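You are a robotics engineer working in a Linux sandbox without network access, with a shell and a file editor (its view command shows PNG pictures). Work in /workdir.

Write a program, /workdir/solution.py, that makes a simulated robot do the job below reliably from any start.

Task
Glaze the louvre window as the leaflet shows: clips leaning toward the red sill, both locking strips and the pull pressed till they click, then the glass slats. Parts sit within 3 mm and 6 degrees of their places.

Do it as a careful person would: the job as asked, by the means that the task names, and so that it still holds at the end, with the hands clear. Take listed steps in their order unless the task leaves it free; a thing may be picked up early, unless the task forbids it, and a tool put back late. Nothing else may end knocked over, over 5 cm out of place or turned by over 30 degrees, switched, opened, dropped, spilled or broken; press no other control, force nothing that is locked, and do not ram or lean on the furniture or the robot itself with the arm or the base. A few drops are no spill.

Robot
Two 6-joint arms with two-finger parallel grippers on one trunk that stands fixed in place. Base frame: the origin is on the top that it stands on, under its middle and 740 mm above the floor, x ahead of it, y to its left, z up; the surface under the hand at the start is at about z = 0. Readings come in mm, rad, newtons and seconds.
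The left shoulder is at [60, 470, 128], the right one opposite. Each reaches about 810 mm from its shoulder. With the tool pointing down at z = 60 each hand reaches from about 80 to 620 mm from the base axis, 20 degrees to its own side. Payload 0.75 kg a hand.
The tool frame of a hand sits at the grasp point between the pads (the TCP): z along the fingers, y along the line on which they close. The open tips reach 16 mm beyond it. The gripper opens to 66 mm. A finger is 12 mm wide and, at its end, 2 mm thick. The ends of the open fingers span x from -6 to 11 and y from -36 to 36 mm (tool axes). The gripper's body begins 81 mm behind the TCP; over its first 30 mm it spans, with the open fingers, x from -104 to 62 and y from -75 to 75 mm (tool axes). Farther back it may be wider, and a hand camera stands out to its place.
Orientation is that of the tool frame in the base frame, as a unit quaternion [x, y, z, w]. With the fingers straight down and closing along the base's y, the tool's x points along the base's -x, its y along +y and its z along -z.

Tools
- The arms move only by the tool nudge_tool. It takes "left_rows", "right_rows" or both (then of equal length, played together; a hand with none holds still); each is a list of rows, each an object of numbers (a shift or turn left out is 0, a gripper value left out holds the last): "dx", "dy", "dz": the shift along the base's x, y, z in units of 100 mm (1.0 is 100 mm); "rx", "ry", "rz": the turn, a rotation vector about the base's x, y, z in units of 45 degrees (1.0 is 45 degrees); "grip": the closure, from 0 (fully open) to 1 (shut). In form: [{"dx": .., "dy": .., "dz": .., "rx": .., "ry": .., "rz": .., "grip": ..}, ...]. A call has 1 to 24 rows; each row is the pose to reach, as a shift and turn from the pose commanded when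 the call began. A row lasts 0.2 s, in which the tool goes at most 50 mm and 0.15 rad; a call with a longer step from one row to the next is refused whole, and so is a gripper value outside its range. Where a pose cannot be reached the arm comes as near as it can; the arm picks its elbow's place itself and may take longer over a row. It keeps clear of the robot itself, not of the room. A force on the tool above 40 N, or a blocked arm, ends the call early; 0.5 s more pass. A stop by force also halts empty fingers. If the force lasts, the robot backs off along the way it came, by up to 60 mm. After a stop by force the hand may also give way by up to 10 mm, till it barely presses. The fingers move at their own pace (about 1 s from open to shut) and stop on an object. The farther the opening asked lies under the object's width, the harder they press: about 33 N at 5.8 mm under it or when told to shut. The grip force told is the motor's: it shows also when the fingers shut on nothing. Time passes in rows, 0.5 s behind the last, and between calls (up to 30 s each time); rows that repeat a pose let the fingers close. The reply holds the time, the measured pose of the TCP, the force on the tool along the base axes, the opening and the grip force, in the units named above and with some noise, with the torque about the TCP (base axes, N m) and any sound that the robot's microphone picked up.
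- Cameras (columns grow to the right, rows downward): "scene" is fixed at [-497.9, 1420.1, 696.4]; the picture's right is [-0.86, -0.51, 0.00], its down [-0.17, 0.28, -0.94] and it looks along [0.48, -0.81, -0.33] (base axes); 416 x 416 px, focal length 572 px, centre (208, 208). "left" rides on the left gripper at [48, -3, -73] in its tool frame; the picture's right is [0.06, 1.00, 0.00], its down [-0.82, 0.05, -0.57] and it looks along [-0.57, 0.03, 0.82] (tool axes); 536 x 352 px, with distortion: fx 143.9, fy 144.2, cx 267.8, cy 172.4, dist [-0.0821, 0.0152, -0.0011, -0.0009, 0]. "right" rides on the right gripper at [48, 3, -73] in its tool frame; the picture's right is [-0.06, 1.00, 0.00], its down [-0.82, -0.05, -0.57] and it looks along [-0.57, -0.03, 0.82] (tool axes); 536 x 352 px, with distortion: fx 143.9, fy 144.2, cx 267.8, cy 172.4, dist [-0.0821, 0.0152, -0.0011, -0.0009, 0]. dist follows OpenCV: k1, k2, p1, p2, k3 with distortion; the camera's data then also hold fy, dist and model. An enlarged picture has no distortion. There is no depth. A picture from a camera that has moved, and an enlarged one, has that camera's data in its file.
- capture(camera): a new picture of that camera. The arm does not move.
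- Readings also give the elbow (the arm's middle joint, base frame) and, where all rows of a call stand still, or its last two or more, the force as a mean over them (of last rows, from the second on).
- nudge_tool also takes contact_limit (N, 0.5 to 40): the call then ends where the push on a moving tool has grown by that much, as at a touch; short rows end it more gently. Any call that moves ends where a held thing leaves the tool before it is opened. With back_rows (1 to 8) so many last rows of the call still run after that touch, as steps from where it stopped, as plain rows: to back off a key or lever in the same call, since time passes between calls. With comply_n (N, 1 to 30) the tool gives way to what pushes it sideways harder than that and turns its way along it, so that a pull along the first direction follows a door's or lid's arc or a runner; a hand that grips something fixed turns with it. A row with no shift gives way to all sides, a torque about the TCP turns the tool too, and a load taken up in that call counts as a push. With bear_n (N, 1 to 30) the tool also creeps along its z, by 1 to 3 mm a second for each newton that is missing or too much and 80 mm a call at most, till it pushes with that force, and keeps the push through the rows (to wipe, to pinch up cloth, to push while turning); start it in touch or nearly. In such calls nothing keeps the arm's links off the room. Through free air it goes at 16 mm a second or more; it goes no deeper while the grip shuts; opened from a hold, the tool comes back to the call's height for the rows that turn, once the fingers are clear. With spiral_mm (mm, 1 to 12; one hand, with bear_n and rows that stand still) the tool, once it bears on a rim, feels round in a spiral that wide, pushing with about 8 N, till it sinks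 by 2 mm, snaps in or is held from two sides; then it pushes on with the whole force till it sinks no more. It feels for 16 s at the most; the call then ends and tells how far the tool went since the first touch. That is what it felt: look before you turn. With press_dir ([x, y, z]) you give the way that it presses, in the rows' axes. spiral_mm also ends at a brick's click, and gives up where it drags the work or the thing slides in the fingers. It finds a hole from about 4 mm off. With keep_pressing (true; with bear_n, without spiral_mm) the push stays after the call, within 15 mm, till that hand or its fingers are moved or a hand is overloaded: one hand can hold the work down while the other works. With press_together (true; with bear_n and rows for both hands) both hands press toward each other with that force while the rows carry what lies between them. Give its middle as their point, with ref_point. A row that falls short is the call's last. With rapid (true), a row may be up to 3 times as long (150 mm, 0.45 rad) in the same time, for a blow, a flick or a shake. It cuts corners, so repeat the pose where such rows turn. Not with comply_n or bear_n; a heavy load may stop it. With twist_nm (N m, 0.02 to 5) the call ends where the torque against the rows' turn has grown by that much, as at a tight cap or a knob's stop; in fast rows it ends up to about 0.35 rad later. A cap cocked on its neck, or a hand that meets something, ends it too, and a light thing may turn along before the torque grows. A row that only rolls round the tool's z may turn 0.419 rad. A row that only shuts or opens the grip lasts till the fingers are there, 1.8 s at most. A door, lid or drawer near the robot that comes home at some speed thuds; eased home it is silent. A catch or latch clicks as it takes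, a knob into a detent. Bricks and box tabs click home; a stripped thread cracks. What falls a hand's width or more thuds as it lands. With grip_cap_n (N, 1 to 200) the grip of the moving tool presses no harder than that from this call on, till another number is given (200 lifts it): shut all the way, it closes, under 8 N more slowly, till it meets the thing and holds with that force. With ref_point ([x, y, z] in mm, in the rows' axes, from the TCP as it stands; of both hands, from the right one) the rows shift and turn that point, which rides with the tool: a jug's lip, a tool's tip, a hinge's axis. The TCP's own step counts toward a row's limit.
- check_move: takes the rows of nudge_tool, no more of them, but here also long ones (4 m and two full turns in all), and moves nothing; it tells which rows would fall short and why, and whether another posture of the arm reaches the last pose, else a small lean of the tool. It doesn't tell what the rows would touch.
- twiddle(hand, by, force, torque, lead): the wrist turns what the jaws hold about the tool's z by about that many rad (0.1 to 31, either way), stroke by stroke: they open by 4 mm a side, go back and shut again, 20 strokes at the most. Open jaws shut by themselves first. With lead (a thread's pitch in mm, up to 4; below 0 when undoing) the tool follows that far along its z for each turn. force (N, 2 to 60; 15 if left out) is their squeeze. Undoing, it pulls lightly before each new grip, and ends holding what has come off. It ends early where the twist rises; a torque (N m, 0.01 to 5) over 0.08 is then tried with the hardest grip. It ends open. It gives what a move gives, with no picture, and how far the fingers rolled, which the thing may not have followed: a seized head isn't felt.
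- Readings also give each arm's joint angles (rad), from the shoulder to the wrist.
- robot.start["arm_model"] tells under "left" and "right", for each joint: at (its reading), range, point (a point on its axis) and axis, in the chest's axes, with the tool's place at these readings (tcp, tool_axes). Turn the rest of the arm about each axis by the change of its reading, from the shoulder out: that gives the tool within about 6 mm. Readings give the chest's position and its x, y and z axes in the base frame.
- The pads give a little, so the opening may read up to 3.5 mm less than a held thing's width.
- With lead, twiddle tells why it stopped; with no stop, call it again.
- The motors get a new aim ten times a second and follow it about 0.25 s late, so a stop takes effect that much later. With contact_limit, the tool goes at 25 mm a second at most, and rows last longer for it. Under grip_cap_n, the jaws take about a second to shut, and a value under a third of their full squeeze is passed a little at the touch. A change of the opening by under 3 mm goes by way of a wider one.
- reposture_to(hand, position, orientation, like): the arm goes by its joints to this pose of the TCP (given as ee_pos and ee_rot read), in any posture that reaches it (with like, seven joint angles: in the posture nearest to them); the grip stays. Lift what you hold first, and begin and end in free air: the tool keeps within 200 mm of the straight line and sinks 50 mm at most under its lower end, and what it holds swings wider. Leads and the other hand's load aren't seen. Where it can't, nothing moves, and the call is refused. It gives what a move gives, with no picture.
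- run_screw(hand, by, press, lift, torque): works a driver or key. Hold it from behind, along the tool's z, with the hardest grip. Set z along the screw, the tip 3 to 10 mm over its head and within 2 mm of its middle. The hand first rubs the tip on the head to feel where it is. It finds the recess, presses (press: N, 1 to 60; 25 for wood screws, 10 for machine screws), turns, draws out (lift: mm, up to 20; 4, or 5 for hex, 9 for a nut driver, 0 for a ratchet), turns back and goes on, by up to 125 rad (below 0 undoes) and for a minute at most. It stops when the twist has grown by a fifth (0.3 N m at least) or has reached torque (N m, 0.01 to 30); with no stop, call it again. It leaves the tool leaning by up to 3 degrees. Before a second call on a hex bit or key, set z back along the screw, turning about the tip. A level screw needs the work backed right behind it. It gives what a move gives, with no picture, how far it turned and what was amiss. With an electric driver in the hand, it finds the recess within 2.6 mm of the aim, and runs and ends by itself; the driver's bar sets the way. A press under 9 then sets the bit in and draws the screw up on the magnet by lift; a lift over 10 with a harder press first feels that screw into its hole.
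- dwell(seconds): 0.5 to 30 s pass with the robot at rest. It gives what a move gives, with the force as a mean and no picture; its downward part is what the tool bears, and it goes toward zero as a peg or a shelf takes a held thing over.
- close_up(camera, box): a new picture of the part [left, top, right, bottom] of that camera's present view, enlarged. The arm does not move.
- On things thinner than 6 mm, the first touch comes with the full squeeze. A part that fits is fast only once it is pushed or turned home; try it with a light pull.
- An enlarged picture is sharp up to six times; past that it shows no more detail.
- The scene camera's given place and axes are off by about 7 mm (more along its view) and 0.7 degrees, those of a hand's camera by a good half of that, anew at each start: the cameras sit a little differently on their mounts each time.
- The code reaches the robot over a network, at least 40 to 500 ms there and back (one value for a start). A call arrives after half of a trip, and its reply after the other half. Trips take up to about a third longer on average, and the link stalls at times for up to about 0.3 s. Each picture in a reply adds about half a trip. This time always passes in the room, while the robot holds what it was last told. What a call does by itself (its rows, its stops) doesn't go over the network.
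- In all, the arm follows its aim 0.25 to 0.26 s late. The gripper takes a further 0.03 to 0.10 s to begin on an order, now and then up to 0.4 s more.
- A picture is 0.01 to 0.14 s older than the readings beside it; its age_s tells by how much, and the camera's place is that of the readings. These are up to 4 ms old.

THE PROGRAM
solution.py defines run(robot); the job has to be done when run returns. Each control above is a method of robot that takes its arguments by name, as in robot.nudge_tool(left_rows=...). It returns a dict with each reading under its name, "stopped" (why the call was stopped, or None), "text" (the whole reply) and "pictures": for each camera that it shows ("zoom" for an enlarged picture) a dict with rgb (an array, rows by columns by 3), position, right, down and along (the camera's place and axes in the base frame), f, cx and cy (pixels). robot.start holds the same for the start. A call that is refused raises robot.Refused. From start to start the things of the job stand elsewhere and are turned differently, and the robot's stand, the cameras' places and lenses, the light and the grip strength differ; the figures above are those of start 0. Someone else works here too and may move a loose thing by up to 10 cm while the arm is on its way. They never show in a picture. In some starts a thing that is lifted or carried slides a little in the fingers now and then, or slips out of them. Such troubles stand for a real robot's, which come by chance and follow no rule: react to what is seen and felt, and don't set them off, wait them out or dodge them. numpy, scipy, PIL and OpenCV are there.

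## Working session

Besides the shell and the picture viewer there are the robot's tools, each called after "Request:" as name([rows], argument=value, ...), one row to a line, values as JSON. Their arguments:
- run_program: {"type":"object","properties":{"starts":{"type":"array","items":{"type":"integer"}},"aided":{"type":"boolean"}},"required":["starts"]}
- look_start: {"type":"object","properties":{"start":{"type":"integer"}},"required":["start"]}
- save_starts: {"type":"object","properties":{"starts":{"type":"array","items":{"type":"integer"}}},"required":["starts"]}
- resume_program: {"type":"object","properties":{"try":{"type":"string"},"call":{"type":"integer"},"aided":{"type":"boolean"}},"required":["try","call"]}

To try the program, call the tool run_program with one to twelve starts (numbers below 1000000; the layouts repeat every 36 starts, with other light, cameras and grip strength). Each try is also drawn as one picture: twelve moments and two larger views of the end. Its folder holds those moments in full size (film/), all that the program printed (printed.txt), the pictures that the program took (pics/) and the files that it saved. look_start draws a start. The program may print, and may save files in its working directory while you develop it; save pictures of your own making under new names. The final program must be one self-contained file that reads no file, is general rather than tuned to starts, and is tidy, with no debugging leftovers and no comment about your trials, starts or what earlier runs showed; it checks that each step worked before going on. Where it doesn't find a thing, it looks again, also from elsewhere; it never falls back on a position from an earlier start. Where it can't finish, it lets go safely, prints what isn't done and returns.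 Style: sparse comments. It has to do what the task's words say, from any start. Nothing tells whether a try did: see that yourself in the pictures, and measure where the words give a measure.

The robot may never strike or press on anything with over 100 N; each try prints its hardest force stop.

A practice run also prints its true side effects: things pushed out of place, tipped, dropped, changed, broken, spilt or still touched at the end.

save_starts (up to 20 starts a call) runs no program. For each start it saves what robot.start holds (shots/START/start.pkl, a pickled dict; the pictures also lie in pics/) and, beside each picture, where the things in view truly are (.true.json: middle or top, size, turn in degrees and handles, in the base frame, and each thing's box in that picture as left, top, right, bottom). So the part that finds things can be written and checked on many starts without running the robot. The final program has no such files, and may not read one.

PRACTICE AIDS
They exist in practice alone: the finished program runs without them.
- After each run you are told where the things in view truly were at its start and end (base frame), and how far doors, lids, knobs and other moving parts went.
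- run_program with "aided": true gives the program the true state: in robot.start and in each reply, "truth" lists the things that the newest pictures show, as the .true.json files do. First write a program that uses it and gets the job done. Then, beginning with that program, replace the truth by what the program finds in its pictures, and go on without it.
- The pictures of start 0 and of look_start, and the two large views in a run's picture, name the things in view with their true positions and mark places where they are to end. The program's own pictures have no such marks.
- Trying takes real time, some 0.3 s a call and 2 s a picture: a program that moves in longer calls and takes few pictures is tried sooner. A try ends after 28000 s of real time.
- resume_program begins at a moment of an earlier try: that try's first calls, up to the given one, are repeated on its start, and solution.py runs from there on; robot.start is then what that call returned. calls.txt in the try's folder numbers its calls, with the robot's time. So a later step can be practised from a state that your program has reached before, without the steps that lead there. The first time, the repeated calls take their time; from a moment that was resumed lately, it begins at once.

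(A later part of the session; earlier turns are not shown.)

```bash
cd /workdir; cat src/g_plan.py src/h_job.py src/x_dev.py src/x_full.py; cat dev/h.py dev/ed.py dev/pv.py
```

```text
# ---------------------------------------------------------------- choosing how to hold a part

PICK_PLAY, PLACE_PLAY = 13, 7
STANDOFF = 45
HANDOVER_COST = 4.


def rate(arm, tools, widths, bodies, least=2.5):
    """Cost of working through each row of tool poses; infinite where the arm cannot."""
    cost = np.full(len(tools), np.inf)
    k = np.flatnonzero(tools[:, 0, 2, 2] < -.35)
    q = arm.solve(tools[k])
    limits = slack(q).min(1)
    smooth = (limits > .03) & (abs(np.diff(q, axis=1)).max((1, 2), initial=0) < .9)
    for width in np.unique(widths[k[smooth]]):
        use = smooth & (widths[k] == width)
        gap = arm.room(q[use], bodies, width, alone=True).min(1)
        cost[k[use]] = np.where(gap > least, (np.maximum(9 - gap, 0) / 5.3) ** 2 + ramp(limits[use], .3, .03) ** 2, np.inf)
    return cost


def picking(arm, tools, openings, bodies, least=2.5):
    """Cost of taking a part up with each of these poses of the tool."""
    rows = np.stack([tools, tools @ shift(z=-15), tools @ shift(z=-STANDOFF), shift(z=50) @ tools], 1)
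    return rate(arm, rows, openings, bodies, least)


def snatching(arms, kind, T, bodies):
    """Arm, grip, width and opening for getting a part out of a tight spot in any way."""
    grips = (kind.grips @ inv(kind.turns)[:, None]).reshape(-1, 4, 4)
    widths, costs = np.tile(kind.widths, len(kind.turns)), np.tile(kind.costs, len(kind.turns))
    if kind.spine:
        grips, widths, costs = map(np.concatenate, zip((grips, widths, costs), kind.rough_grips(T)))
    options = []
    for arm, play in product(arms, (12, 7)):
        total = picking(arm, T @ inv(grips), widths + play, bodies, -2) + costs - play / 5
        k = total.argmin()
        options.append((total[k], arm, grips[k], widths[k], widths[k] + play))
    cost, *choice = min(options, key=lambda option: option[0])
    LOG('   snatch %.1f' % cost, choice[0].name, apply(inv(choice[1]), PAD).round(), (T @ inv(choice[1]))[:3, 2], *choice[2:])
    if cost == np.inf:
        raise Trouble(f'no hand gets at the {kind.name}')
    return choice


def placing(arm, kind, grips, widths, goal, bodies, least):
    """Cost [turn, grip] of setting the part into its place."""
    tools, *above = [((goal @ shift(z=up) @ kind.turns)[:, None] @ inv(grips)).reshape(-1, 4, 4)
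                     for up in (1.5, kind.travel, kind.travel + 35, kind.aloft)]
    rows = np.stack([tools, *above, tools @ shift(z=-35)], 1)
    cost = rate(arm, rows, np.tile(widths + PLACE_PLAY, len(kind.turns)), bodies, least)
    lean = np.degrees(np.arccos(np.clip(-tools[:, :3, 2] @ goal[:3, 2], -1, 1)))
    tips = apply(inv(tools), apply(goal, kind.tips.mean(0)))
    cost += (lean / 40) ** 2 + (norm(tips[:, :2] - PAD[:2], axis=1) / 40) ** 2 + .4 * (tips[:, 0] < PAD[0] - 5)
    return cost.reshape(len(kind.turns), -1)


def passing(kind, grips, widths, takers):
    """For each grip, the cost of going on with the best of the other hand's grips, and that grip."""
    costs, chosen = np.full(len(grips), np.inf), [None] * len(grips)
    hands = np.array([hand_balls(width + PLACE_PLAY) for width in widths])
    centres = apply(inv(grips), hands[..., :3])
    for cost, grip, width in takers:
        hand = hand_balls(width + PICK_PLAY + 4)
        for turned in grip @ kind.turns[::1 + len(kind.turns) // 9]:
            apart = np.degrees(np.arccos(np.clip(grips[:, 2, :3] @ turned[2, :3], -1, 1)))
            total = cost + HANDOVER_COST + ((apart - 130) / 70) ** 2
            k = np.flatnonzero((apart > 70) & (total < costs))
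            gap = ball_gap(centres[k], hands[0, :, 3], apply(inv(turned), hand[:, :3]), hand[:, 3])
            total = total[k] + np.where(gap > 4, 1.5 * ramp(gap, 10, 4), np.inf)
            for i, value in zip(k, total):
                if value < costs[i]:
                    costs[i], chosen[i] = value, (turned, width)
    return costs, chosen


class Plan:
    """What it costs each arm to bring a part to its place from a given grip, with up to two hand-overs."""

    def __init__(self, arms, kind, goal, bodies):
        self.arms, self.kind, self.goal, self.bodies = arms, kind, goal, bodies
        for self.least in (-2, -6, -12):
            self.known = {}
            if sum(len(self.takers(arm, 0)) for arm in arms) > 3:
                break

    def takers(self, arm, hops):
        kind = self.kind
        if (arm, hops) not in self.known:
            costs = self.onward(arm, kind.grips, kind.widths, hops)[0] + kind.costs
            best = np.argsort(costs)[:40]
            self.known[arm, hops] = [(costs[k], kind.grips[k], kind.widths[k]) for k in best if costs[k] < np.inf]
        return self.known[arm, hops]

    def onward(self, arm, grips, widths, hops):
        if hops:
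            return passing(self.kind, grips, widths, self.takers(arm.other, hops - 1))
        costs = placing(arm, self.kind, grips, widths, self.goal, self.bodies, self.least)
        return costs.min(0), self.kind.turns[costs.argmin(0)]

    def first(self, T, bodies):
        """Cost, arm, grip, width and opening for taking up a part that lies at T."""
        kind, best = self.kind, (np.inf,)
        tools = ((T @ kind.turns)[:, None] @ inv(kind.grips)).reshape(-1, 4, 4)
        for play, extra in ((PICK_PLAY, 0), (8, 1.5)):
            for arm in self.arms:
                picks = picking(arm, tools, np.tile(kind.widths + play, len(kind.turns)), bodies)
                picks = picks.reshape(len(kind.turns), -1) + kind.costs + extra
                k = np.flatnonzero(picks.min(0) < np.inf)
                for hops in range(3):
                    if len(k) and picks.min() + hops * HANDOVER_COST < best[0]:
                        costs = picks.min(0)[k] + self.onward(arm, kind.grips[k], kind.widths[k], hops)[0]
                        g = k[costs.argmin()]
                        if costs.min() < best[0]:
                            grip = kind.grips[g] @ inv(kind.turns[picks[:, g].argmin()])
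                            best = costs.min(), arm, grip, kind.widths[g], kind.widths[g] + play
        return best


def meeting(giver, taker_grip, width, bodies):
    """A posture of the giver from which the other hand can take the part."""
    (kind, grip), taker, n = giver.held, giver.other, 4000
    R = Rotation.from_quat(RNG.normal(size=(n, 4))).as_matrix()
    T = pose(R, RNG.uniform((200, -150, 130), (450, 150, 260), (n, 3))) @ shift(*-kind.centre)
    tools, taking = T @ inv(grip), T @ inv(taker_grip)
    give = giver.solve(np.stack([tools, tools @ shift(z=-STANDOFF)], 1))
    take = taker.solve(np.stack([taking, taking @ shift(z=-STANDOFF)], 1))
    limits = np.minimum(slack(give), slack(take)).min(1)
    jump = np.maximum(abs(np.diff(give, axis=1)), abs(np.diff(take, axis=1))).max((1, 2))
    cost = np.where(limits > .08, 3 * ramp(limits, .45, .08) + 2 * jump + T[:, 2, 3] / 150, np.inf)
    for hand in (tools, taking):
        lever = apply(T, kind.centre) - apply(hand, PAD)
        cost += .2 * kind.mass * norm(lever[:, :2], axis=1) + .7 * hand[:, 2, 2]
    for k in np.argsort(cost)[:60]:
        if cost[k] < np.inf and min(giver.room(give[k], bodies, held=giver.held, alone=True).min(),
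                                    taker.room(take[k], bodies, width + PICK_PLAY, alone=True).min()) > 20:
            return give[k, 0]
    raise Trouble(f'the hands cannot meet to pass the {kind.name}')


# ---------------------------------------------------------------- looking about

# Eye, target and roll of the left camera for a look round; the right one mirrors them.
SURVEY = (((320, 220, 410), (330, 50), 0), ((190, 70, 400), (360, 0), 60), ((330, 160, 370), (340, -10), -140),
          ((370, 320, 410), (540, 250), -30), ((200, 330, 400), (150, 200), -60), ((360, 500, 400), (380, 470), 0))
UNSEEN = [(Solid([box((100, 480), (-300, 650), (0, 110)), box((480, 850), (-250, 450), (0, 270))]), shift())]


class Part:
    def __init__(self, kind, T):
        self.kind, self.T, self.home, self.place, self.tries, self.locked = kind, T, T, None, 0, False

    def corners(self, grow):
        return box(*zip(self.kind.solid.low - grow, self.kind.solid.high + grow), self.T)

    def points(self):
        return apply(self.T, self.kind.balls[:, :3])


class Scene:
    """What is known to be on the table, and the looks that tell it."""

    def __init__(self, robot):
        self.rig = Rig(robot)
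        self.arms = self.rig.arms
        self.parts, self.furniture, self.spots, self.carried = [], [], [], None
        self.frame_lost = self.frame_fresh = False

    def fitted(self, *but):
        """The parts that are in, in the frame's axes."""
        return [(part.kind.solid, PLACES[part.place][1] @ part.kind.seat) for part in self.parts
                if part.place is not None and part not in but]

    def bodies(self, *but):
        loose = [(part.kind.solid, part.T) for part in self.parts
                 if part.place is None and part not in but and part is not self.carried]
        window = [(FRAME, np.eye(4))] + self.fitted(*but)
        return [(solid, self.rig.frame @ T) for solid, T in window] + self.furniture + loose

    def park(self, arm, clear_of=None):
        """Move an arm aside, also from a posture that the other is to take."""
        for turn in (.1, .8, 1.5):
            q = arm.rest(turn)
            if clear_of is None or ball_gap(*arm.balls(q), *arm.other.balls(clear_of)) > 70:
                break
        if abs(arm.q - q).max() > .1:
            arm.go(q, self.bodies())

    def look_round(self, bodies, jitter=0):
        left, right = self.arms
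        shots = []
        for arm, stops in ((right, SURVEY[3:]), (left, SURVEY), (right, SURVEY[:3])):
            for eye, target, roll in stops:
                mirror = np.array([1, arm.side, 1])
                eye = (eye + RNG.uniform(-jitter, jitter, 3) * (1, 1, 0)) * mirror
                try:
                    arm.go(arm.facing(eye, np.r_[target, 0] * mirror, roll * arm.side), bodies, OPEN)
                except Trouble:
                    continue
                shots.append(self.rig.snap(arm))
        return shots

    def take_stock(self):
        """Calibrate, and find the frame, the leaflet, the holders and the parts."""
        rig, shots = self.rig, []
        for arm in self.arms:
            arm.sync()
        for jitter in (0, 30, 50):
            shots = self.look_round(UNSEEN, jitter) + shots[:12]
            try:
                rig.calibrate(shots)
                break
            except Trouble:
                if jitter == 50:
                    raise
        for shot in shots:
            shot.place()
        score, T = spot_leaflet(shots, self.bodies())
        if score > 1:
            self.furniture.append((LEAFLET, T))
        score, T = spot_holder(TRAY, shots, self.bodies())
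        if score > .3:
            rig.doubt(8, 3, T, 1)
            for shot in best_shots(shots, TRAY, T, self.bodies(), 7):
                rig.sight(shot, TRAY, self.bodies())
            for shot in shots:
                shot.place()
            self.furniture.append((TRAY, rig.marks[1]))
        chart = Chart(shots, 6)
        self.spots = chart.xy[chart.table(130) > 0]
        self.list_parts(shots)
        for solid, least in ((SLAT_RACK, .15), (PULL_RACK, .25), (STRIP_RACK, .1)):
            score, T = spot_holder(solid, shots, self.bodies())
            LOG('   holder', nameof(solid), '%.2f' % score, T[:2, 3].round())
            if score > least:
                self.furniture.append((solid, T))

    def list_parts(self, shots, kinds=(SLAT, STRIP, PULL, WHITE, BLACK), near=None):
        """Add the parts that are still missing and show in these shots."""
        for kind in kinds:
            while sum(part.kind is kind for part in self.parts) < sum(wanted is kind for wanted, _ in PLACES):
                T = find_part(kind, shots, self.bodies(), near)
                if T is None:
                    break
                self.parts.append(Part(kind, T))

    def view(self, arm, points, distance, dislike, but, window=None):
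        """A picture of these points, from a direction that is not disliked."""
        for last in (False, False, True):
            try:
                arm.go(arm.viewpoint(points, distance, self.bodies(), dislike, self.bodies(but)), self.bodies(), OPEN)
                return self.rig.snap(arm, points if window is None else window)
            except Trouble:
                if last:
                    raise

    def two_views(self, part, points, distance, window):
        arm = min(self.arms, key=lambda arm: abs(norm(shoulder(arm.side) - points.mean(0)) - 350)
                  + 300 * (arm.side * points[:, 1].mean() < -100))
        self.park(arm.other)
        length = part.T[:3, np.argmax(part.kind.solid.high - part.kind.solid.low)] * part.kind.long
        first = self.view(arm, points, distance, lambda toward: 3 * abs(toward[:, 2] - .9) + 2 * abs(toward @ length),
                          part, window)
        before = unit(first.camera[:3, 3] - points.mean(0))
        return [first, self.view(arm, points, distance, lambda toward: 2 * abs(toward[:, 2] - .85)
                                 + 4 * abs(toward @ before - .72) + 2 * abs(toward @ length), part, window)]

    def search(self, part):
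        """Look for a part about where it was last."""
        near = apply(part.T, part.kind.centre) * (1, 1, 0)
        self.parts.remove(part)
        points = near + lathe(((130, 10), (50, 10)), 8)
        self.list_parts(self.two_views(part, points, 320, near + lathe(((230, 0),), 8)), [part.kind], near)

    def locate(self, part):
        """Measure a loose part from close by, and let it rest on what is under it."""
        kind = part.kind
        for _ in range(2):
            shots = self.two_views(part, part.points(), 130 + kind.solid.radius, part.corners(22))
            T, quality = seek(kind, shots, part.T, self.bodies(part))
            LOG('   seek', kind.name, '%.2f' % quality, apply(T, kind.solid.middle).round(1), 'tilt %.0f' % np.degrees(np.arccos(T[2, 2])), 'low %.1f' % apply(T, kind.solid.corners)[:, 2].min(), 'pic', len(PICS)); [keep('seek %.2f' % quality, shot, [(kind.solid, T)]) for shot in shots]
            if quality > GOOD_FIT:
                drops = np.arange(-5, 5.1, .5)
                points = apply(shift(z=drops) @ T, kind.solid.at[::3])
                free = (points[..., 2].min(1) > 0) & (clearance(points, 0, self.bodies(part)) > -1)
                part.T = shift(z=drops[free.argmax()] if free.any() and not free[0] else 0) @ T
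                return
            if quality < .45:
                break
        self.search(part)
        raise Trouble(f'the {kind.name} is not where it was')

    def sight(self, shots, part):
        """Match these pictures to the frame; the part may be in the way."""
        rig, clips = self.rig, (WHITE.solid, BLACK.solid)
        window = joined([(FRAME, np.eye(4))] + [body for body in self.fitted(part) if body[0] in clips])
        for doubt in (.7, 3):
            rig.doubt(doubt, doubt / 3)
            bodies = [body for body in self.bodies(part)[1:] if body[0] not in clips] + [(part.kind.solid, part.T)]
            seen = [rig.sight(shot, window, bodies) for shot in shots]
            if seen[0]:
                break
        for shot in shots:
            shot.place()
        if not seen[0]:
            self.frame_lost = True
            raise Trouble('the frame is not where it was')

import pickle, io, json, os, time
KINDS={k.name:k for k in (WHITE,BLACK,STRIP,PULL,SLAT)}
SOLIDS={n:v for n,v in list(globals().items()) if isinstance(v,Solid)}
SOLIDS.update({k.name:k.solid for k in KINDS.values()})
class Spy:
    def __init__(s,robot,n=0):
        s.robot,s.n,s.start,s.Refused,s.texts=robot,n,robot.start,robot.Refused,[]
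    def __getattr__(s,tool):
        def f(**k):
            r=getattr(s.robot,tool)(**k); s.n+=1; s.last=r
            t=r.get('text','')
            extra=[l for l in t.split('\n') if l.strip() and not l.startswith(('left_','right_','time_s','chest','left joints allow','right joints allow'))]
            if tool!='close_up' and (r.get('stopped') or extra): LOG('   #%d %s | %s | %s'%(s.n,tool,r.get('stopped'),' '.join(extra)[:300]))
            return r
        return f
LOGF=[None]
def LOG(*a):
    if LOGF[0] is None: LOGF[0]=open('log.txt','a')
    print(*a,file=LOGF[0],flush=True)
Shot.__getstate__=lambda s: dict(s.__dict__,cache={})
class _P(pickle.Pickler):
    def persistent_id(s,o):
        if isinstance(o,Kind): return ('k',o.name)
        if isinstance(o,Spy): return ('r',0)
        if isinstance(o,type) and o.__name__ in ('Job','Scene','Rig','Arm','Shot','Part','Solid','Plan'): return ('c',o.__name__)
        if isinstance(o,Solid):
            for n,v in SOLIDS.items():
                if v is o: return ('s',n)
class _U(pickle.Unpickler):
    robot=None
    def persistent_load(s,p): return KINDS[p[1]] if p[0]=='k' else SOLIDS[p[1]] if p[0]=='s' else globals()[p[1]] if p[0]=='c' else s.robot
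    def find_class(s,m,n): return globals()[n] if n in ('Job','Scene','Rig','Arm','Shot','Part','Solid','Plan') else super().find_class(m,n)
def dump(o,f):
    with open(f,'wb') as h: _P(h,4).dump(o)
def undump(f,robot=None):
    u=_U(open(f,'rb')); u.robot=robot; return u.load()
np.set_printoptions(precision=2,suppress=True,linewidth=190)
def D6(A,B):
    d=untwist(inv(A)@B); return np.r_[d[:3],np.degrees(d[3:])]
def guesses(kind,c): return shift(*c)@pose(Rotation.random(2500,1).as_matrix())@shift(*-kind.centre)
MOVES=[]; PICS=[]
_learn=Arm.learn
def learn(s,q,way):
    MOVES.append((s.name,q,way,s.q,s.aim,s.held and s.held[0].mass)); _learn(s,q,way)
Arm.learn=learn
def mark(job,name):
    dump((job,job.rig.robot.n),name+'.pkl'); LOG('== mark',name,'call',job.rig.robot.n)
def resume(robot,f):
    spy=Spy(robot); job,spy.n=undump(f,spy); return job
def keep(tag,shot,bodies):
    s=copy(shot); s.rgb=cv2.imencode('.jpg',np.uint8(s.rgb),[1,95])[1]; s.cache={}
    PICS.append((tag,s,[(FRAME if nameof(b)=='?' else b,T.copy()) for b,T in bodies]))
def finish():
    dump(PICS,'pics.pkl'); dump(MOVES,'moves.pkl')
def pics(run):
    P=undump(f'/workdir/runs/{run}/pics.pkl')
    for _,s,_ in P:
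        if s.rgb.ndim<3: s.rgb=cv2.imdecode(s.rgb,1)
    return P
def nameof(solid): return next((n for n,v in SOLIDS.items() if v is solid),'?')
import sys as _sys
def spy_on():
    global fit
    _fit=fit
    def fit(solid,T,shots,prior,*a,**k):
        r=_fit(solid,T,shots,prior,*a,**k); who=_sys._getframe(1).f_code.co_name
        if who in ('approach','check_grip','sight'):
            if who!='sight' or len(PICS): 
                if who!='sight': LOG('   fit',who,nameof(solid),'q %.2f'%r[1],'d',apply(r[0],solid.middle)-apply(T,solid.middle),D6(T,r[0])[3:],'pic',len(PICS))
                if who!='sight' or r[1]<.62:
                    for s in shots: keep('%s %.2f'%(who,r[1]),s,[(solid,r[0])])
        return r
    _sight=Rig.sight
    def sight(s,shot,*a,**k):
        ok=_sight(s,shot,*a,**k)
        if len(PICS): LOG('   sight',shot.arm.name,ok,'%.2f'%s.last[0],s.last[1]*[1,1,1,57,57,57])
        return ok
    Rig.sight=sight
    _glide=Arm.glide
    def glide(s,*T,**k):
        _glide(s,*T,**k); r=s.rig.reading
        LOG('   #%d'%s.rig.robot.n,s.name[0],_sys._getframe(1).f_code.co_name,'w%.1f'%s.width,'z%.1f'%apply(s.tool(),PAD)[2],'miss',(apply(s.tool(),PAD)-apply(T[-1],PAD)).round(1),D6(T[-1],s.tool())[3:].round(1),'F',np.array(r[s.name+'_force']).round())
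    Arm.glide=glide
    def init(s,*a): Exception.__init__(s,*a); LOG('!! ',*a)
    Trouble.__init__=init
    def wrap(name):
        f=getattr(Job,name)
        def g(s,*a,**k):
            LOG('>',name,'#%d t%.0f cpu%.0f'%(s.rig.robot.n,s.rig.reading['time_s'],time.process_time()),*[x.name if isinstance(x,(Arm,Kind)) else (x.kind.name,x.T[:3,3].round().tolist()) if isinstance(x,Part) else x for x in a if isinstance(x,(Arm,Part,Kind,int))])
            return f(s,*a,**k)
        setattr(Job,name,g)
    for name in ('pick','hand_over','insert','fill','recover','search','locate','lay_down','finish'):
        if hasattr(Job,name): wrap(name)
_run=run
def checkpoints():
    _fill=Job.fill
    def fill(s,k):
        mark(s,'k%d'%k); return _fill(s,k)
    Job.fill=fill
def run(robot):
    spy_on(); checkpoints()
    try: _run(Spy(robot))
    finally:
        import resource
        LOG('cpu',time.process_time(),'mem',resource.getrusage(0).ru_maxrss//1000); finish()
import sys,glob,pickle,time,json
src=''.join(open(f).read() for f in sorted(glob.glob('/workdir/src/[a-w]*_*.py'))+['/workdir/src/x_dev.py'])
open('/tmp/core.py','w').write(src); sys.path.insert(0,'/tmp')
from core import *
import core
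np.set_printoptions(precision=2,suppress=True,linewidth=190)
S12=[0,1,5,6,8,15,18,19,21,27,29,34]
def things(s):
    T={}
    for c in ['scene','left','right']:
        for t in json.load(open(f'/workdir/shots/{s}/pics/000_{c}.true.json'))['things']: T[(t['name'],tuple(t['centre']))]=t
    return list(T.values())
def load(s,run='012'):
    log,st,sp=pickle.load(open(f'/workdir/runs/{run}_start{s}/log.pkl','rb'))
    class Rb: start=dict(st,pictures=sp)
    rig=Rig(Rb); shots=[]
    for n,r,aim,p in log:
        rig.reading=r
        for a in rig.arms: a.update()
        shots.append(rig.shot(rig.arms[n=='right'],p))
    return rig,shots
def draw(shot,bodies,sc=1,col=(0,0,255),occ=()):
    im=cv2.resize(np.uint8(shot.rgb)[...,::-1],None,fx=sc,fy=sc,interpolation=cv2.INTER_CUBIC)
    for solid,T in bodies:
        if not hasattr(solid,'at'): solid=Solid(solid.pieces,4)
        _,uv,_=edge_samples(solid,T,shot,shot.camera,list(occ),False)
        for u in uv: cv2.circle(im,tuple(np.int32(((u+.5)*sc-.5)*8).tolist()),6,col,-1,cv2.LINE_AA,3)
    return im
def sheet(ims,cols,f='/workdir/v/a.png',sc=1):
    H=max(i.shape[0] for i in ims);W=max(i.shape[1] for i in ims)
    M=np.zeros((H*((len(ims)+cols-1)//cols),W*cols,3),np.uint8)
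    for k,i in enumerate(ims): M[k//cols*H:k//cols*H+i.shape[0],k%cols*W:k%cols*W+i.shape[1]]=i if i.ndim==3 else i[...,None]
    cv2.imwrite(f,cv2.resize(M,None,fx=sc,fy=sc,interpolation=cv2.INTER_AREA))
def yaw(T): return np.degrees(np.arctan2(T[1,0],T[0,0]))
class Fake(Shot):
    def __init__(s,v):
        rgb,f,centre,camera,name,q,mount,table=v
        class A: pass
        s.arm=A(); s.arm.mount=mount; s.arm.table=table; s.arm.name=name
        s.rgb,s.f,s.centre,s.camera,s.q,s.width=rgb,f,centre,camera,q,66
        s.size=np.array(rgb.shape[1::-1]); s.cache={}
    def other_hand(s): return hand_solid(66),shift(z=-3000)
def meas(s):
    out,frame=pickle.load(open(f'/workdir/runs/013_start{s}/log.pkl','rb'))
    return {k:[Fake(v) for v in vs] for k,vs in out.items()},frame
import os
for f in glob.glob('/workdir/v/[ab].png'): os.remove(f)
def sub(f,a,b,n=1):
    p='/workdir/src/'+f; s=open(p).read(); assert s.count(a)>=1,(f,a); assert n!=1 or s.count(a)==1,('many',f,a); open(p,'w').write(s.replace(a,b))
def between(f,a,b,new):
    p='/workdir/src/'+f; s=open(p).read(); i=s.index(a); j=s.index(b,i) if b else len(s); open(p,'w').write(s[:i]+new+s[j:])
from h import *
# usage: pv.py run_dir cols scale [tags or indices]
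d=sys.argv[1]; P=pics(d); sel=sys.argv[4:]
ims=[]
for i,(tag,s,b) in enumerate(P):
    if sel and not (str(i) in sel or tag.split()[0] in sel): continue
    im=draw(s,b,float(sys.argv[3])); cv2.putText(im,f'{i} {tag}',(4,14),0,.45,(0,255,255)); ims.append(im)
print(len(P),len(ims))
sheet(ims,int(sys.argv[2]))
```

```bash
cd /workdir; for s in 77 82 84 90; do echo "=== $s"; awk '/^> fill.* 6$/,/^> fill.* 8$/' runs/024_start$s/log.txt | grep -E 'insert|heights|wiggled|tips|heard|END|!!|push|plan|width|stopped|force' | cut -c1-170; done
```

```text
=== 77
   plan 1.7 left [ 0. 28.  8.] [-0. -0. -1.] 21 34
   width 20.1 of 21.0
> insert #285 t550 cpu63 left 6
   #288 l insert w20.1 z66.5 miss [-0.8 -1.1  0.4] [0. 0. 0.] F [ 0. -1.  3.]
   tips [[-0.1, 2.7, 17.8], [3.1, 2.7, 16.2]]
   heights [5.99 4.78]
   wiggled [3.14 3.21]
   tips [[0.2, 1.4, 1.2], [1.2, 1.4, 3.6]]
   #300 l push w20.1 z48.3 miss [ 0.2 -0.1  3.8] [-0.1  0.1  0.1] F [1. 0. 7.]
   heights [-0.08  1.8 ]
   #301 nudge_tool | None | heard: snap
   #301 l push w20.1 z47.3 miss [0.1 0.  7.9] [-0.  0. -0.] F [ 0. -2. 13.]
   heights [-0.98  0.83]
   #302 l insert w20.1 z47.4 miss [0.1 0.1 0.1] [-0. -0. -0.] F [ 2. -2. -1.]
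END 6 0.92 off 0.8 apart 1.8 turned 3.1 [ 0.57  0.38 -0.52 -0.13 -3.08 -0.03] True pic 68
   plan 7.9 right [ 0. 29.  8.] [-0.   -0.64 -0.77] 21 34
   width 20.1 of 21.0
   width 20.1 of 21.0
> insert #336 t644 cpu67 left 7
   #340 l insert w20.1 z65.7 miss [0.8 0.4 0. ] [-0.1 -0.3 -0.1] F [ 1. -0.  4.]
   tips [[-0.2, 2.9, 20.3], [-0.5, 2.8, 16.2]]
   heights [8.5  7.34]
   wiggled [7.08 5.1 ]
   #351 l insert w20.1 z64.8 miss [-0.5 -0.   0. ] [ 0.  -0.1 -0. ] F [-0.  1. -6.]
   tips [[0.4, 2.1, 19.5], [-1.0, 2.1, 18.9]]
   heights [6.84 6.62]
   wiggled [6.14 5.31]
   tips [[0.2, 1.4, 4.8], [-2.4, 1.4, 8.7]]
   #360 l insert w20.1 z64.9 miss [ 0.1 -0.1  0.2] [ 0.  -0.1 -0.2] F [-1. -0. -6.]
   tips [[0.5, 1.0, 18.5], [-3.4, 1.0, 20.4]]
   heights [5.06 5.27]
   wiggled [4.27 4.86]
   tips [[1.6, 0.5, 4.3], [1.1, 0.5, 6.1]]
   #371 l insert w20.1 z63.5 miss [-1.1  0.2 -0.3] [ 0.  -0.  -0.1] F [-0.  0. -7.]
   tips [[1.0, 1.0, 18.1], [0.3, 1.0, 18.0]]
   heights [4.7  5.23]
   wiggled [4.66 4.33]
   tips [[-0.8, 2.4, 2.7], [-1.9, 2.3, 8.8]]
   #380 l insert w20.1 z65.0 miss [-0.7 -0.2  0. ] [ 0.1 -0.1 -0.2] F [ 0.  0. -6.]
   tips [[-0.1, 1.6, 18.1], [-3.2, 1.6, 22.8]]
   heights [7.24 6.72]
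   wiggled [3.94 3.19]
   tips [[1.7, 1.0, 1.5], [-1.5, 0.9, 7.9]]
   #390 l insert w20.1 z66.4 miss [-0.6  0.   0.8] [ 0.   0.  -0.1] F [ 1. -1. -7.]
!!  the strip does not go in
> insert #402 t747 cpu75 left 7
   #406 l insert w20.1 z64.7 miss [ 0.1 -0.9 -0.4] [ 0.2 -0.   0. ] F [ 1. -1.  2.]
   tips [[-0.4, 1.2, 18.4], [0.4, 1.2, 17.9]]
   heights [2.8  2.63]
   tips [[0.3, -0.3, 2.3], [1.3, -0.3, 0.9]]
   #415 l push w20.1 z48.1 miss [-0.1 -0.1  4.8] [-0.1  0.   0.1] F [ 2. -1. 11.]
   heights [2.36 1.19]
   #416 l push w20.1 z47.9 miss [ 0.  -0.   9.6] [ 0.  -0.1 -0. ] F [ 5. -1. 17.]
   heights [2.27 0.89]
   #417 l push w20.1 z47.9 miss [ 0.  -0.  15.5] [ 0.1 -0.2 -0. ] F [ 3.  1. 24.]
   heights [2.53 0.25]
   #418 l push w20.1 z47.7 miss [ 0.  -0.  21.3] [ 0.2 -0.4  0. ] F [ 4.  1. 31.]
   heights [ 2.95 -0.8 ]
   #419 l push w20.1 z47.7 miss [ 0.1  0.  27.1] [ 0.4 -0.4  0.2] F [ 4.  2. 40.]
   heights [ 3.57 -1.9 ]
   #420 l insert w20.1 z48.2 miss [ 0.  -0.   0.5] [ 0.1 -0.  -0. ] F [-5.  2. -2.]
END 7 0.89 off 1.0 apart 1.8 turned 2.0 [-0.1  -0.08  1.01 -0.16 -2.    0.06] False pic 101
=== 82
   plan 5.2 right [ 0. 29.  8.] [-0.   -0.34 -0.94] 21 34
   width 19.9 of 21.0
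> insert #333 t652 cpu59 right 6
   #336 r insert w19.9 z65.2 miss [-0.2  1.1 -0.4] [ 0.  -0.2 -0. ] F [1. 2. 4.]
   tips [[1.5, -1.4, 17.1], [-0.1, -1.4, 15.5]]
   heights [3.14 3.55]
   tips [[-0.9, 0.1, 2.5], [0.0, 0.1, 3.3]]
   #345 nudge_tool | None | heard: snap
   #345 r push w19.9 z47.2 miss [0.5 0.1 2.9] [-0.  0. -0.] F [ 9.  7. 10.]
   heights [-0.55  0.39]
   #346 nudge_tool | None | heard: pop
   #346 r insert w19.9 z51.5 miss [-0.   0.4  4.3] [ 0. -0. -0.] F [-15. -12.  -2.]
END 6 0.90 off 1.5 apart 2.4 turned 1.1 [-1.4  -0.24  0.45  0.24  1.01 -0.34] True pic 81
   plan 1.7 right [ 0. 28.  8.] [-0. -0. -1.] 21 34
   width 20.0 of 21.0
> insert #364 t704 cpu62 right 7
   #368 r insert w19.9 z66.5 miss [-0.3 -0.1  0.1] [ 0.2 -0.3  0. ] F [-0.  1.  3.]
   tips [[1.5, 3.7, 15.8], [0.9, 3.7, 14.8]]
   heights [3.05 3.51]
   tips [[0.5, 1.8, 2.6], [-0.0, 1.8, 2.4]]
   #380 nudge_tool | None | heard: snap
   #380 r push w19.9 z50.6 miss [-0.1  0.2  3.8] [-0.1  0.2  0. ] F [0. 3. 9.]
   heights [1.32 0.4 ]
   #381 r insert w19.9 z50.6 miss [-0.  -0.2  0. ] [ 0.  -0.  -0.1] F [-4. -8. -6.]
END 7 0.90 off 1.3 apart 2.1 turned 2.7 [-0.46  1.17 -0.39 -0.29  2.72 -0.06] True pic 91
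=== 84
   plan 2.5 right [ -0. -35.   8.] [ 0.    0.17 -0.98] 21 34
   width 19.9 of 21.0
> insert #364 t737 cpu80 right 6
   #367 r insert w19.9 z67.5 miss [-1.5 -0.2  0.3] [-0.2  0.  -0.5] F [0. 1. 3.]
   tips [[-0.8, -3.7, 13.1], [-1.3, -3.7, 13.3]]
   heights [2.87 4.69]
   wiggled [2.73 1.93]
   tips [[-0.6, 1.3, 3.2], [0.6, 1.3, 0.1]]
   #378 r push w19.9 z53.7 miss [-0.1  0.3  3.9] [-0.   0.1 -0.2] F [-2. -4.  5.]
   heights [ 2.26 -0.36]
   #379 nudge_tool | None | heard: snap
   #379 r push w19.9 z53.3 miss [-0.1  0.1  8.5] [-0.  0. -0.] F [-1. -6. 11.]
   heights [ 1.74 -0.74]
   #380 r insert w19.9 z54.2 miss [-0.2 -1.   0.9] [ 0.1 -0.3 -0. ] F [ -5. -13.  -6.]
END 6 0.92 off 1.6 apart 2.3 turned 0.6 [-0.77  1.43 -0.08 -0.51 -0.16 -0.18] True pic 90
   plan inf
   width 20.1 of 21.0
!!  the strip had to be moved into the open
!!  the strip is not where it was
   plan 7.2 right [ -3. -24.   6.] [-1. -0. -0.] 12 25
   width 11.0 of 12.0
   width 20.1 of 21.0
> insert #444 t891 cpu92 left 7
   #447 l insert w20.1 z62.5 miss [-0.7 -0.4 -2.9] [0.  0.2 0.1] F [ 1. -2.  4.]
   tips [[-0.9, -1.8, 12.3], [-0.1, -1.9, 17.7]]
   #455 nudge_tool | None | heard: snap
   heights [0.46 0.85]
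   tips [[0.3, -0.5, 0.1], [-1.1, -0.5, 0.9]]
   #458 l insert w19.9 z46.2 miss [-0.1 -0.  -0.3] [0.  0.1 0.1] F [-5.  3. -3.]
END 7 0.83 off 0.8 apart 1.4 turned 1.8 [-0.43  0.23  0.62 -0.11 -1.77  0.09] True pic 110
=== 90
   plan 2.1 left [ 0. 28.  8.] [-0.   -0.17 -0.98] 21 34
   width 20.2 of 21.0
> insert #340 t718 cpu66 left 6
   #343 l insert w20.2 z64.8 miss [-0.6  0.4  0.4] [-0.1  0.1  0.3] F [-1. -0.  3.]
   tips [[-0.8, 1.1, 16.9], [-0.4, 1.1, 21.4]]
   heights [2.66 2.41]
   tips [[-0.9, 0.1, 2.0], [-0.5, 0.1, 2.1]]
   #354 l push w20.2 z46.4 miss [ 0.1 -0.7  4.1] [-0.  -0.2 -0.1] F [-0.  1. 15.]
   heights [1.57 0.88]
   #355 l push w20.2 z46.2 miss [ 0.3 -1.4  9.1] [-0.1 -0.5 -0. ] F [-1.  9. 30.]
   heights [2.59 0.  ]
   #356 nudge_tool | stopped in row 7 (left hand): the force on the tool passed its limit at 40 N (the readings are from after the stop); the commanded pose is now the me
!!  the left arm stopped: stopped in row 7 (left hand): the force on the tool passed its limit at 40 N (the readings are from after the stop); the commanded pose is now t
> insert #363 t754 cpu68 left 6
   #368 l insert w19.8 z62.5 miss [ 1.  -0.1 -1.2] [-0.2  0.  -0.1] F [ 1. -1.  4.]
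   tips [[1.1, 0.4, 15.4], [1.0, 0.4, 17.9]]
   heights [2.75 3.49]
   tips [[-0.1, -0.9, 2.9], [-0.7, -0.9, 2.9]]
   #378 l push w19.8 z46.5 miss [-0.  -0.   4.2] [ 0. -0. -0.] F [-1.  6. 17.]
   heights [1.27 1.23]
   #379 l push w19.8 z46.5 miss [ 0.1 -2.   9.2] [ 0.1 -0.5  0.1] F [-4. 11. 28.]
   heights [2.68 0.39]
   #380 nudge_tool | stopped in row 8 (left hand): the force on the tool passed its limit at 40 N (the readings are from after the stop); the commanded pose is now the me
!!  the left arm stopped: stopped in row 8 (left hand): the force on the tool passed its limit at 40 N (the readings are from after the stop); the commanded pose is now t
> insert #387 t793 cpu71 left 6
   #392 l insert w19.8 z63.4 miss [ 0.8 -1.5 -0.3] [-0.3  0.  -0.2] F [ 1. -1.  4.]
   tips [[-2.3, 4.8, 16.6], [-0.1, 4.8, 18.5]]
   heights [2.5 3.4]
   tips [[-0.4, -0.6, 2.7], [0.0, -0.6, 3.3]]
   #401 l push w19.8 z46.7 miss [-0.1 -0.1  4.4] [ 0. -0.  0.] F [-1.  4. 17.]
   heights [1.19 1.6 ]
   #402 l push w19.8 z46.8 miss [ 0.4 -1.6  9.5] [-0.1 -0.5 -0.1] F [ 0.  7. 25.]
   heights [2.52 0.98]
   #403 nudge_tool | stopped in row 7 (left hand): the force on the tool passed its limit at 40 N (the readings are from after the stop); the commanded pose is now the me
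!!  the left arm stopped: stopped in row 7 (left hand): the force on the tool passed its limit at 40 N (the readings are from after the stop); the commanded pose is now t
> insert #410 t833 cpu73 left 6
   #414 l insert w19.8 z63.6 miss [-0.4  0.   0.2] [0.1 0.2 0.2] F [-1. -1.  3.]
   tips [[-1.0, 1.1, 16.5], [0.5, 1.1, 18.5]]
   heights [3.3 2.6]
   tips [[-0.5, 0.9, 2.9], [-0.1, 0.9, 2.1]]
   #425 l push w19.8 z46.9 miss [ 0.3 -1.2  4.7] [-0.  -0.2 -0. ] F [ 1.  2. 15.]
   heights [2.77 0.96]
   #426 l push w19.8 z46.6 miss [ 0.3 -2.3  9.6] [ 0.1 -0.7 -0. ] F [-2.  8. 26.]
   heights [ 4.31 -0.42]
   #427 nudge_tool | stopped in row 8 (left hand): the force on the tool passed its limit at 40 N (the readings are from after the stop); the commanded pose is now the me
!!  the left arm stopped: stopped in row 8 (left hand): the force on the tool passed its limit at 40 N (the readings are from after the stop); the commanded pose is now t
> insert #434 t873 cpu75 left 6
   #439 l insert w19.8 z63.6 miss [-1.2  0.9 -0.1] [0.4 0.4 0.3] F [-2.  0.  3.]
   tips [[-2.3, 3.2, 13.6], [0.2, 3.2, 16.9]]
   heights [2.64 2.71]
   tips [[-0.9, 0.6, 2.4], [-0.1, 0.6, 2.2]]
   #449 l push w19.8 z46.7 miss [ 0.2 -1.2  4.5] [-0.  -0.4 -0. ] F [-0.  2. 13.]
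   heights [2.61 0.72]
   #450 l push w19.8 z46.6 miss [ 0.3 -2.7  9.6] [-0.  -0.9 -0.1] F [-1.  6. 24.]
   heights [ 5.   -0.85]
   #451 nudge_tool | stopped in row 8 (left hand): the force on the tool passed its limit at 50 N (the readings are from after the stop); the commanded pose is now the me
!!  the left arm stopped: stopped in row 8 (left hand): the force on the tool passed its limit at 50 N (the readings are from after the stop); the commanded pose is now t
> insert #458 t915 cpu78 left 6
   #463 l insert w19.8 z63.4 miss [-0.3  0.  -0.2] [ 0.  -0.   0.3] F [-0. -1.  3.]
   tips [[-3.4, 6.3, 17.2], [1.8, 6.2, 17.3]]
   heights [3.53 3.64]
   tips [[-0.6, -0.5, 2.9], [-0.1, -0.5, 3.6]]
   #472 l push w19.8 z47.4 miss [ 0.  -0.6  5.1] [-0.  -0.4 -0. ] F [-0.  4. 18.]
   heights [2.61 1.87]
   #473 l push w19.8 z47.3 miss [-0.  -0.  10.1] [ 0.1 -0.5  0.3] F [-2. 12. 34.]
   heights [3.74 1.04]
   #474 nudge_tool | stopped in row 7 (left hand): the force on the tool passed its limit at 49 N (the readings are from after the stop); the commanded pose is now the me
!!  the left arm stopped: stopped in row 7 (left hand): the force on the tool passed its limit at 49 N (the readings are from after the stop); the commanded pose is now t
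> insert #481 t955 cpu80 left 6
   #486 l insert w19.8 z64.2 miss [-0.3 -0.9  0.8] [-0.  -0.1  0.1] F [ 1. -1.  4.]
   tips [[-0.8, -0.9, 16.2], [1.5, -1.0, 19.7]]
   heights [5.14 4.53]
   wiggled [3.41 3.19]
   tips [[-0.2, -1.0, 3.2], [0.1, -1.0, 3.1]]
   #499 l push w19.8 z48.3 miss [ 0.1 -0.5  6. ] [-0.  -0.2  0.1] F [-1.  7. 22.]
   heights [3.67 2.51]
   #500 l push w19.8 z48.1 miss [ 0.  -0.3 10.9] [-0.1 -0.7  0.5] F [-3. 12. 35.]
   heights [5.36 1.16]
   #501 nudge_tool | stopped in row 7 (left hand): the force on the tool passed its limit at 50 N (the readings are from after the stop); the commanded pose is now the me
!!  the left arm stopped: stopped in row 7 (left hand): the force on the tool passed its limit at 50 N (the readings are from after the stop); the commanded pose is now t
> insert #508 t1004 cpu83 left 6
   #513 l insert w19.8 z63.5 miss [-0.3  1.4  0.1] [-0.2  0.2 -0.1] F [-0.  0.  4.]
   tips [[0.5, 2.8, 16.4], [0.7, 2.8, 17.8]]
   heights [8.23 7.05]
   wiggled [4.13 3.84]
   tips [[-0.2, 0.7, 2.5], [0.2, 0.7, 3.5]]
   #525 l push w19.8 z48.6 miss [-0.1 -0.4  5.5] [-0.1 -0.2  0.2] F [-2.  5. 19.]
   heights [2.62 2.68]
   #526 l push w20.2 z48.2 miss [-0.2 -0.2 10.2] [-0.1 -0.4  0.8] F [-1. 13. 34.]
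   heights [3.43 1.49]
   #527 nudge_tool | stopped in row 7 (left hand): the force on the tool passed its limit at 47 N (the readings are from after the stop); the commanded pose is now the me
!!  the left arm stopped: stopped in row 7 (left hand): the force on the tool passed its limit at 47 N (the readings are from after the stop); the commanded pose is now t
> insert #534 t1054 cpu85 left 6
   #539 l insert w20.2 z62.7 miss [-0.7  0.1 -0.4] [-0.2  0.  -0.1] F [-1. -1.  4.]
   tips [[0.2, 0.7, 14.7], [0.1, 0.7, 17.2]]
   heights [5.72 4.61]
   wiggled [4.63 4.05]
   tips [[-0.7, -0.9, 7.4], [0.2, -1.0, 1.8]]
   #550 l insert w19.8 z66.9 miss [ 0.7 -1.4  1.5] [-0.  -0.2 -0.2] F [ 1. -1. -7.]
   tips [[-1.0, -2.0, 26.6], [0.0, -2.1, 19.4]]
   heights [3.57 3.3 ]
   tips [[-1.0, -1.2, 2.4], [0.2, -1.2, 3.4]]
   #558 l push w20.2 z48.0 miss [-0.2 -0.3  5.5] [ 0.1 -0.4  0.2] F [-1.  4. 18.]
   heights [3.09 2.39]
   #559 l push w20.2 z47.8 miss [ 0.1 -0.4 10.5] [-0.  -0.6  0.7] F [-4. 12. 32.]
   heights [4.56 1.15]
   #560 nudge_tool | stopped in row 7 (left hand): the force on the tool passed its limit at 44 N (the readings are from after the stop); the commanded pose is now the me
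!!  the left arm stopped: stopped in row 7 (left hand): the force on the tool passed its limit at 44 N (the readings are from after the stop); the commanded pose is now t
> insert #567 t1110 cpu88 left 6
   #572 l insert w20.2 z62.8 miss [0.1 1.  0.7] [-0.2 -0.1 -0.1] F [ 2. -1.  4.]
   tips [[0.5, 1.5, 15.1], [1.5, 1.5, 18.0]]
   heights [4.92 4.47]
   wiggled [4.65 4.31]
   tips [[-1.5, -0.7, 7.2], [0.1, -0.7, 2.5]]
   #582 l insert w19.8 z65.1 miss [ 0.3 -0.4  0.6] [ 0.1  0.1 -0.1] F [ 0. -0. -6.]
   tips [[-2.0, -0.7, 23.6], [0.3, -0.8, 18.8]]
   heights [3.91 3.22]
   tips [[1.0, -1.2, 3.7], [0.6, -1.2, 3.3]]
   #591 l push w20.2 z47.4 miss [ 0.1 -0.3  5.8] [ 0.1 -0.2  0.3] F [-1.  7. 21.]
   heights [3.52 2.27]
   #592 l push w20.2 z47.3 miss [ 0.  -0.5 10.8] [ 0.1 -0.8  0.8] F [-3. 15. 35.]
   heights [5.48 0.82]
   #593 nudge_tool | stopped in row 7 (left hand): the force on the tool passed its limit at 52 N (the readings are from after the stop); the commanded pose is now the me
!!  the left arm stopped: stopped in row 7 (left hand): the force on the tool passed its limit at 52 N (the readings are from after the stop); the commanded pose is now t
> insert #600 t1163 cpu91 left 6
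   #604 l insert w20.2 z61.9 miss [-1.5  0.4 -0.4] [ 0.1  0.1 -0. ] F [-1. -1.  3.]
   tips [[-0.2, 3.1, 15.3], [0.4, 3.1, 16.9]]
   heights [9.85 6.44]
   wiggled [10.32  6.3 ]
   #612 l insert w19.8 z63.6 miss [0.3 0.5 0. ] [-0.1  0.2 -0.1] F [ 1. -1. -7.]
   tips [[-0.1, -0.4, 20.4], [2.3, -0.4, 19.4]]
   heights [9.96 6.62]
   wiggled [10.4   6.14]
   #619 l insert w19.8 z62.7 miss [-0.1  0.4 -1. ] [ 0.   0.1 -0. ] F [-0. -2. -8.]
   tips [[-0.7, -3.2, 19.5], [1.0, -3.2, 18.4]]
   heights [9.81 6.25]
   wiggled [10.24  6.14]
   #628 l insert w19.8 z63.8 miss [ 1.4 -0.9  0.2] [-0.3  0.2 -0.1] F [ 1. -0. -8.]
   tips [[2.8, -7.1, 19.8], [1.5, -7.1, 19.8]]
   heights [8.04 6.42]
   wiggled [7.83 6.16]
   #637 l insert w19.8 z61.5 miss [ 0.   0.9 -1.1] [-0.   0.1  0.1] F [-0.  0. -8.]
   tips [[-0.0, -0.5, 18.0], [0.9, -0.5, 17.6]]
   heights [7.77 6.09]
   wiggled [8.76 5.3 ]
   #644 l insert w19.8 z62.8 miss [-0.6 -0.1 -0.9] [ 0.2 -0.2  0.3] F [-1. -2. -6.]
!!  the strip does not go in
   width 20.5 of 21.0
   width 19.8 of 21.0
> insert #685 t1349 cpu99 left 6
   #688 l insert w19.8 z65.3 miss [-0.3 -0.3  0. ] [-0.  -0.2  0.2] F [ 0. -1.  4.]
   tips [[0.5, -2.0, 18.7], [-1.8, -2.0, 17.1]]
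   heights [0.72 2.54]
   tips [[-0.4, -0.9, 0.0], [0.2, -0.9, 2.4]]
   #699 l push w19.8 z46.3 miss [-0.3  0.3  2.3] [-0.1 -0.2  0.2] F [ 0.  3. 12.]
   heights [-1.47  0.25]
   #700 nudge_tool | None | heard: snap stops so far: 10, the hardest at 52 N
   #700 l push w19.8 z46.3 miss [ 0.1 -0.3  7.4] [-0.  -0.2  0. ] F [-0.  6. 21.]
   heights [-0.79 -0.08]
   #701 nudge_tool | None | heard: pop stops so far: 10, the hardest at 52 N
   #701 l insert w19.8 z46.3 miss [ 0.1  0.2 -0. ] [-0.   0.   0.1] F [ 1. -5. -0.]
END 6 0.88 off 1.7 apart 2.5 turned 0.7 [-0.74 -0.88 -1.19  0.27  0.66 -0.2 ] True pic 182
   plan 6.0 right [ 0. 15.  8.] [-0.   -0.64 -0.77] 21 34
   width 20.2 of 21.0
> insert #720 t1411 cpu103 right 7
   #724 r insert w20.2 z64.9 miss [ 2.7 -1.9  0.9] [-0.4  0.1  0.4] F [8. 8. 3.]
   tips [[2.3, -2.6, 13.5], [6.8, -2.7, 11.9]]
   heights [ 7.44 10.14]
   #734 nudge_tool | None | heard: snap stops so far: 10, the hardest at 52 N
   wiggled [1.08 0.45]
   tips [[-0.9, 0.7, 0.6], [0.5, 0.7, -0.5]]
   #737 r insert w20.2 z51.2 miss [0.  0.5 0.2] [ 0.1  0.1 -0.1] F [14. 17.  1.]
END 7 0.73 off 1.0 apart 2.1 turned 1.5 [ 0.58  0.74  0.38  0.21  1.43 -0.31] True pic 193
```

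```bash
cd /workdir; grep -h -o 'heard: [a-z ,]*' runs/02[0-4]*/log.txt | sort | uniq -c; grep -n -B3 -A3 'heard: pop' runs/02[0-4]*/log.txt | cut -c1-200 | head -90; ls runs/024_start82
```

```text
      4 heard: pop
      1 heard: pop stops so far
     27 heard: snap
      8 heard: snap stops so far
runs/022_start42/log.txt-347-   #338 nudge_tool | None | heard: snap
runs/022_start42/log.txt-348-   #338 l push w19.8 z47.2 miss [ 1.  -2.6  7.4] [-0.3 -1.1  0.3] F [-1.  6. 21.]
runs/022_start42/log.txt-349-   heights [-2.64  2.63]
runs/022_start42/log.txt:350:   #339 nudge_tool | None | heard: pop
runs/022_start42/log.txt-351-   #339 l insert w19.8 z47.2 miss [-0. -0.  0.] [ 0. -0.  0.] F [ 5. -2. -3.]
runs/022_start42/log.txt-352-   #341 l back_off w28.8 z76.8 miss [-0.1  0.8 -0.3] [ 0.1  0.4 -0.3] F [-2. -0. -7.]
runs/022_start42/log.txt-353-   sight right True 0.83 [ 0.35  2.76 -0.19  0.03  0.01 -0.29]
--
runs/024_start82/log.txt-362-   #345 nudge_tool | None | heard: snap
runs/024_start82/log.txt-363-   #345 r push w19.9 z47.2 miss [0.5 0.1 2.9] [-0.  0. -0.] F [ 9.  7. 10.]
runs/024_start82/log.txt-364-   heights [-0.55  0.39]
runs/024_start82/log.txt:365:   #346 nudge_tool | None | heard: pop
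runs/024_start82/log.txt-366-   #346 r insert w19.9 z51.5 miss [-0.   0.4  4.3] [ 0. -0. -0.] F [-15. -12.  -2.]
runs/024_start82/log.txt-367-   #348 r back_off w27.8 z85.6 miss [0.8 0.4 1.2] [ 0.2 -0.3 -0. ] F [ 3.  4. -5.]
runs/024_start82/log.txt-368-   sight left True 0.77 [ 0.62 -0.2   0.14  0.   -0.03 -0.14]
--
runs/024_start83/log.txt-612-   #586 nudge_tool | None | heard: snap
runs/024_start83/log.txt-613-   #586 l push w19.9 z48.0 miss [ 1.4 -1.3  9.1] [-0.1  0.9  0.1] F [-3.  2. 16.]
runs/024_start83/log.txt-614-   heights [-1.08  3.88]
runs/024_start83/log.txt:615:   #587 nudge_tool | None | heard: pop
runs/024_start83/log.txt-616-   #587 l insert w19.9 z48.4 miss [0.1 0.1 0.4] [ 0.1  0.  -0. ] F [-1.  3. -1.]
runs/024_start83/log.txt-617-   #589 l back_off w27.9 z74.0 miss [-1.9  0.  -1.8] [-0.  -0.4  0.1] F [  5. -10.  -3.]
runs/024_start83/log.txt-618-   sight right True 0.65 [-0.09  1.82 -0.09 -0.09  0.16  0.22]
--
runs/024_start87/log.txt-397-   #417 l push w20.0 z46.7 miss [ 0.4 -0.9 15. ] [ 0.6 -0.2  0. ] F [ 2. -2. 18.]
runs/024_start87/log.txt-398-   heights [1.8  0.02]
runs/024_start87/log.txt-399-   #418 l insert w20.0 z47.0 miss [0.2 0.1 0.4] [ 0. -0. -0.] F [ 4. -5.  2.]
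runs/024_start87/log.txt:400:   #419 nudge_tool | None | heard: pop
runs/024_start87/log.txt-401-   #420 l back_off w28.0 z80.9 miss [ 0.2  1.  -1.1] [-0.1 -0.  -0.1] F [ 0. -1. -6.]
runs/024_start87/log.txt-402-   sight right True 0.82 [-0.43  0.08  0.14  0.02  0.07 -0.06]
runs/024_start87/log.txt-403-   sight left True 0.65 [-0.3   0.61 -0.11 -0.06 -0.15 -0.44]
--
runs/024_start90/log.txt-962-   #700 nudge_tool | None | heard: snap stops so far: 10, the hardest at 52 N
runs/024_start90/log.txt-963-   #700 l push w19.8 z46.3 miss [ 0.1 -0.3  7.4] [-0.  -0.2  0. ] F [-0.  6. 21.]
runs/024_start90/log.txt-964-   heights [-0.79 -0.08]
runs/024_start90/log.txt:965:   #701 nudge_tool | None | heard: pop stops so far: 10, the hardest at 52 N
runs/024_start90/log.txt-966-   #701 l insert w19.8 z46.3 miss [ 0.1  0.2 -0. ] [-0.   0.   0.1] F [ 1. -5. -0.]
runs/024_start90/log.txt-967-   #702 nudge_tool | None | stops so far: 10, the hardest at 52 N
runs/024_start90/log.txt-968-   #703 nudge_tool | None | stops so far: 10, the hardest at 52 N
calls.txt
film
film.png
k0.pkl
k1.pkl
k10.pkl
k11.pkl
k2.pkl
k3.pkl
k4.pkl
k5.pkl
k6.pkl
k7.pkl
k8.pkl
k9.pkl
log.txt
moves.pkl
pics
pics.pkl
printed.txt
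solution.py
```

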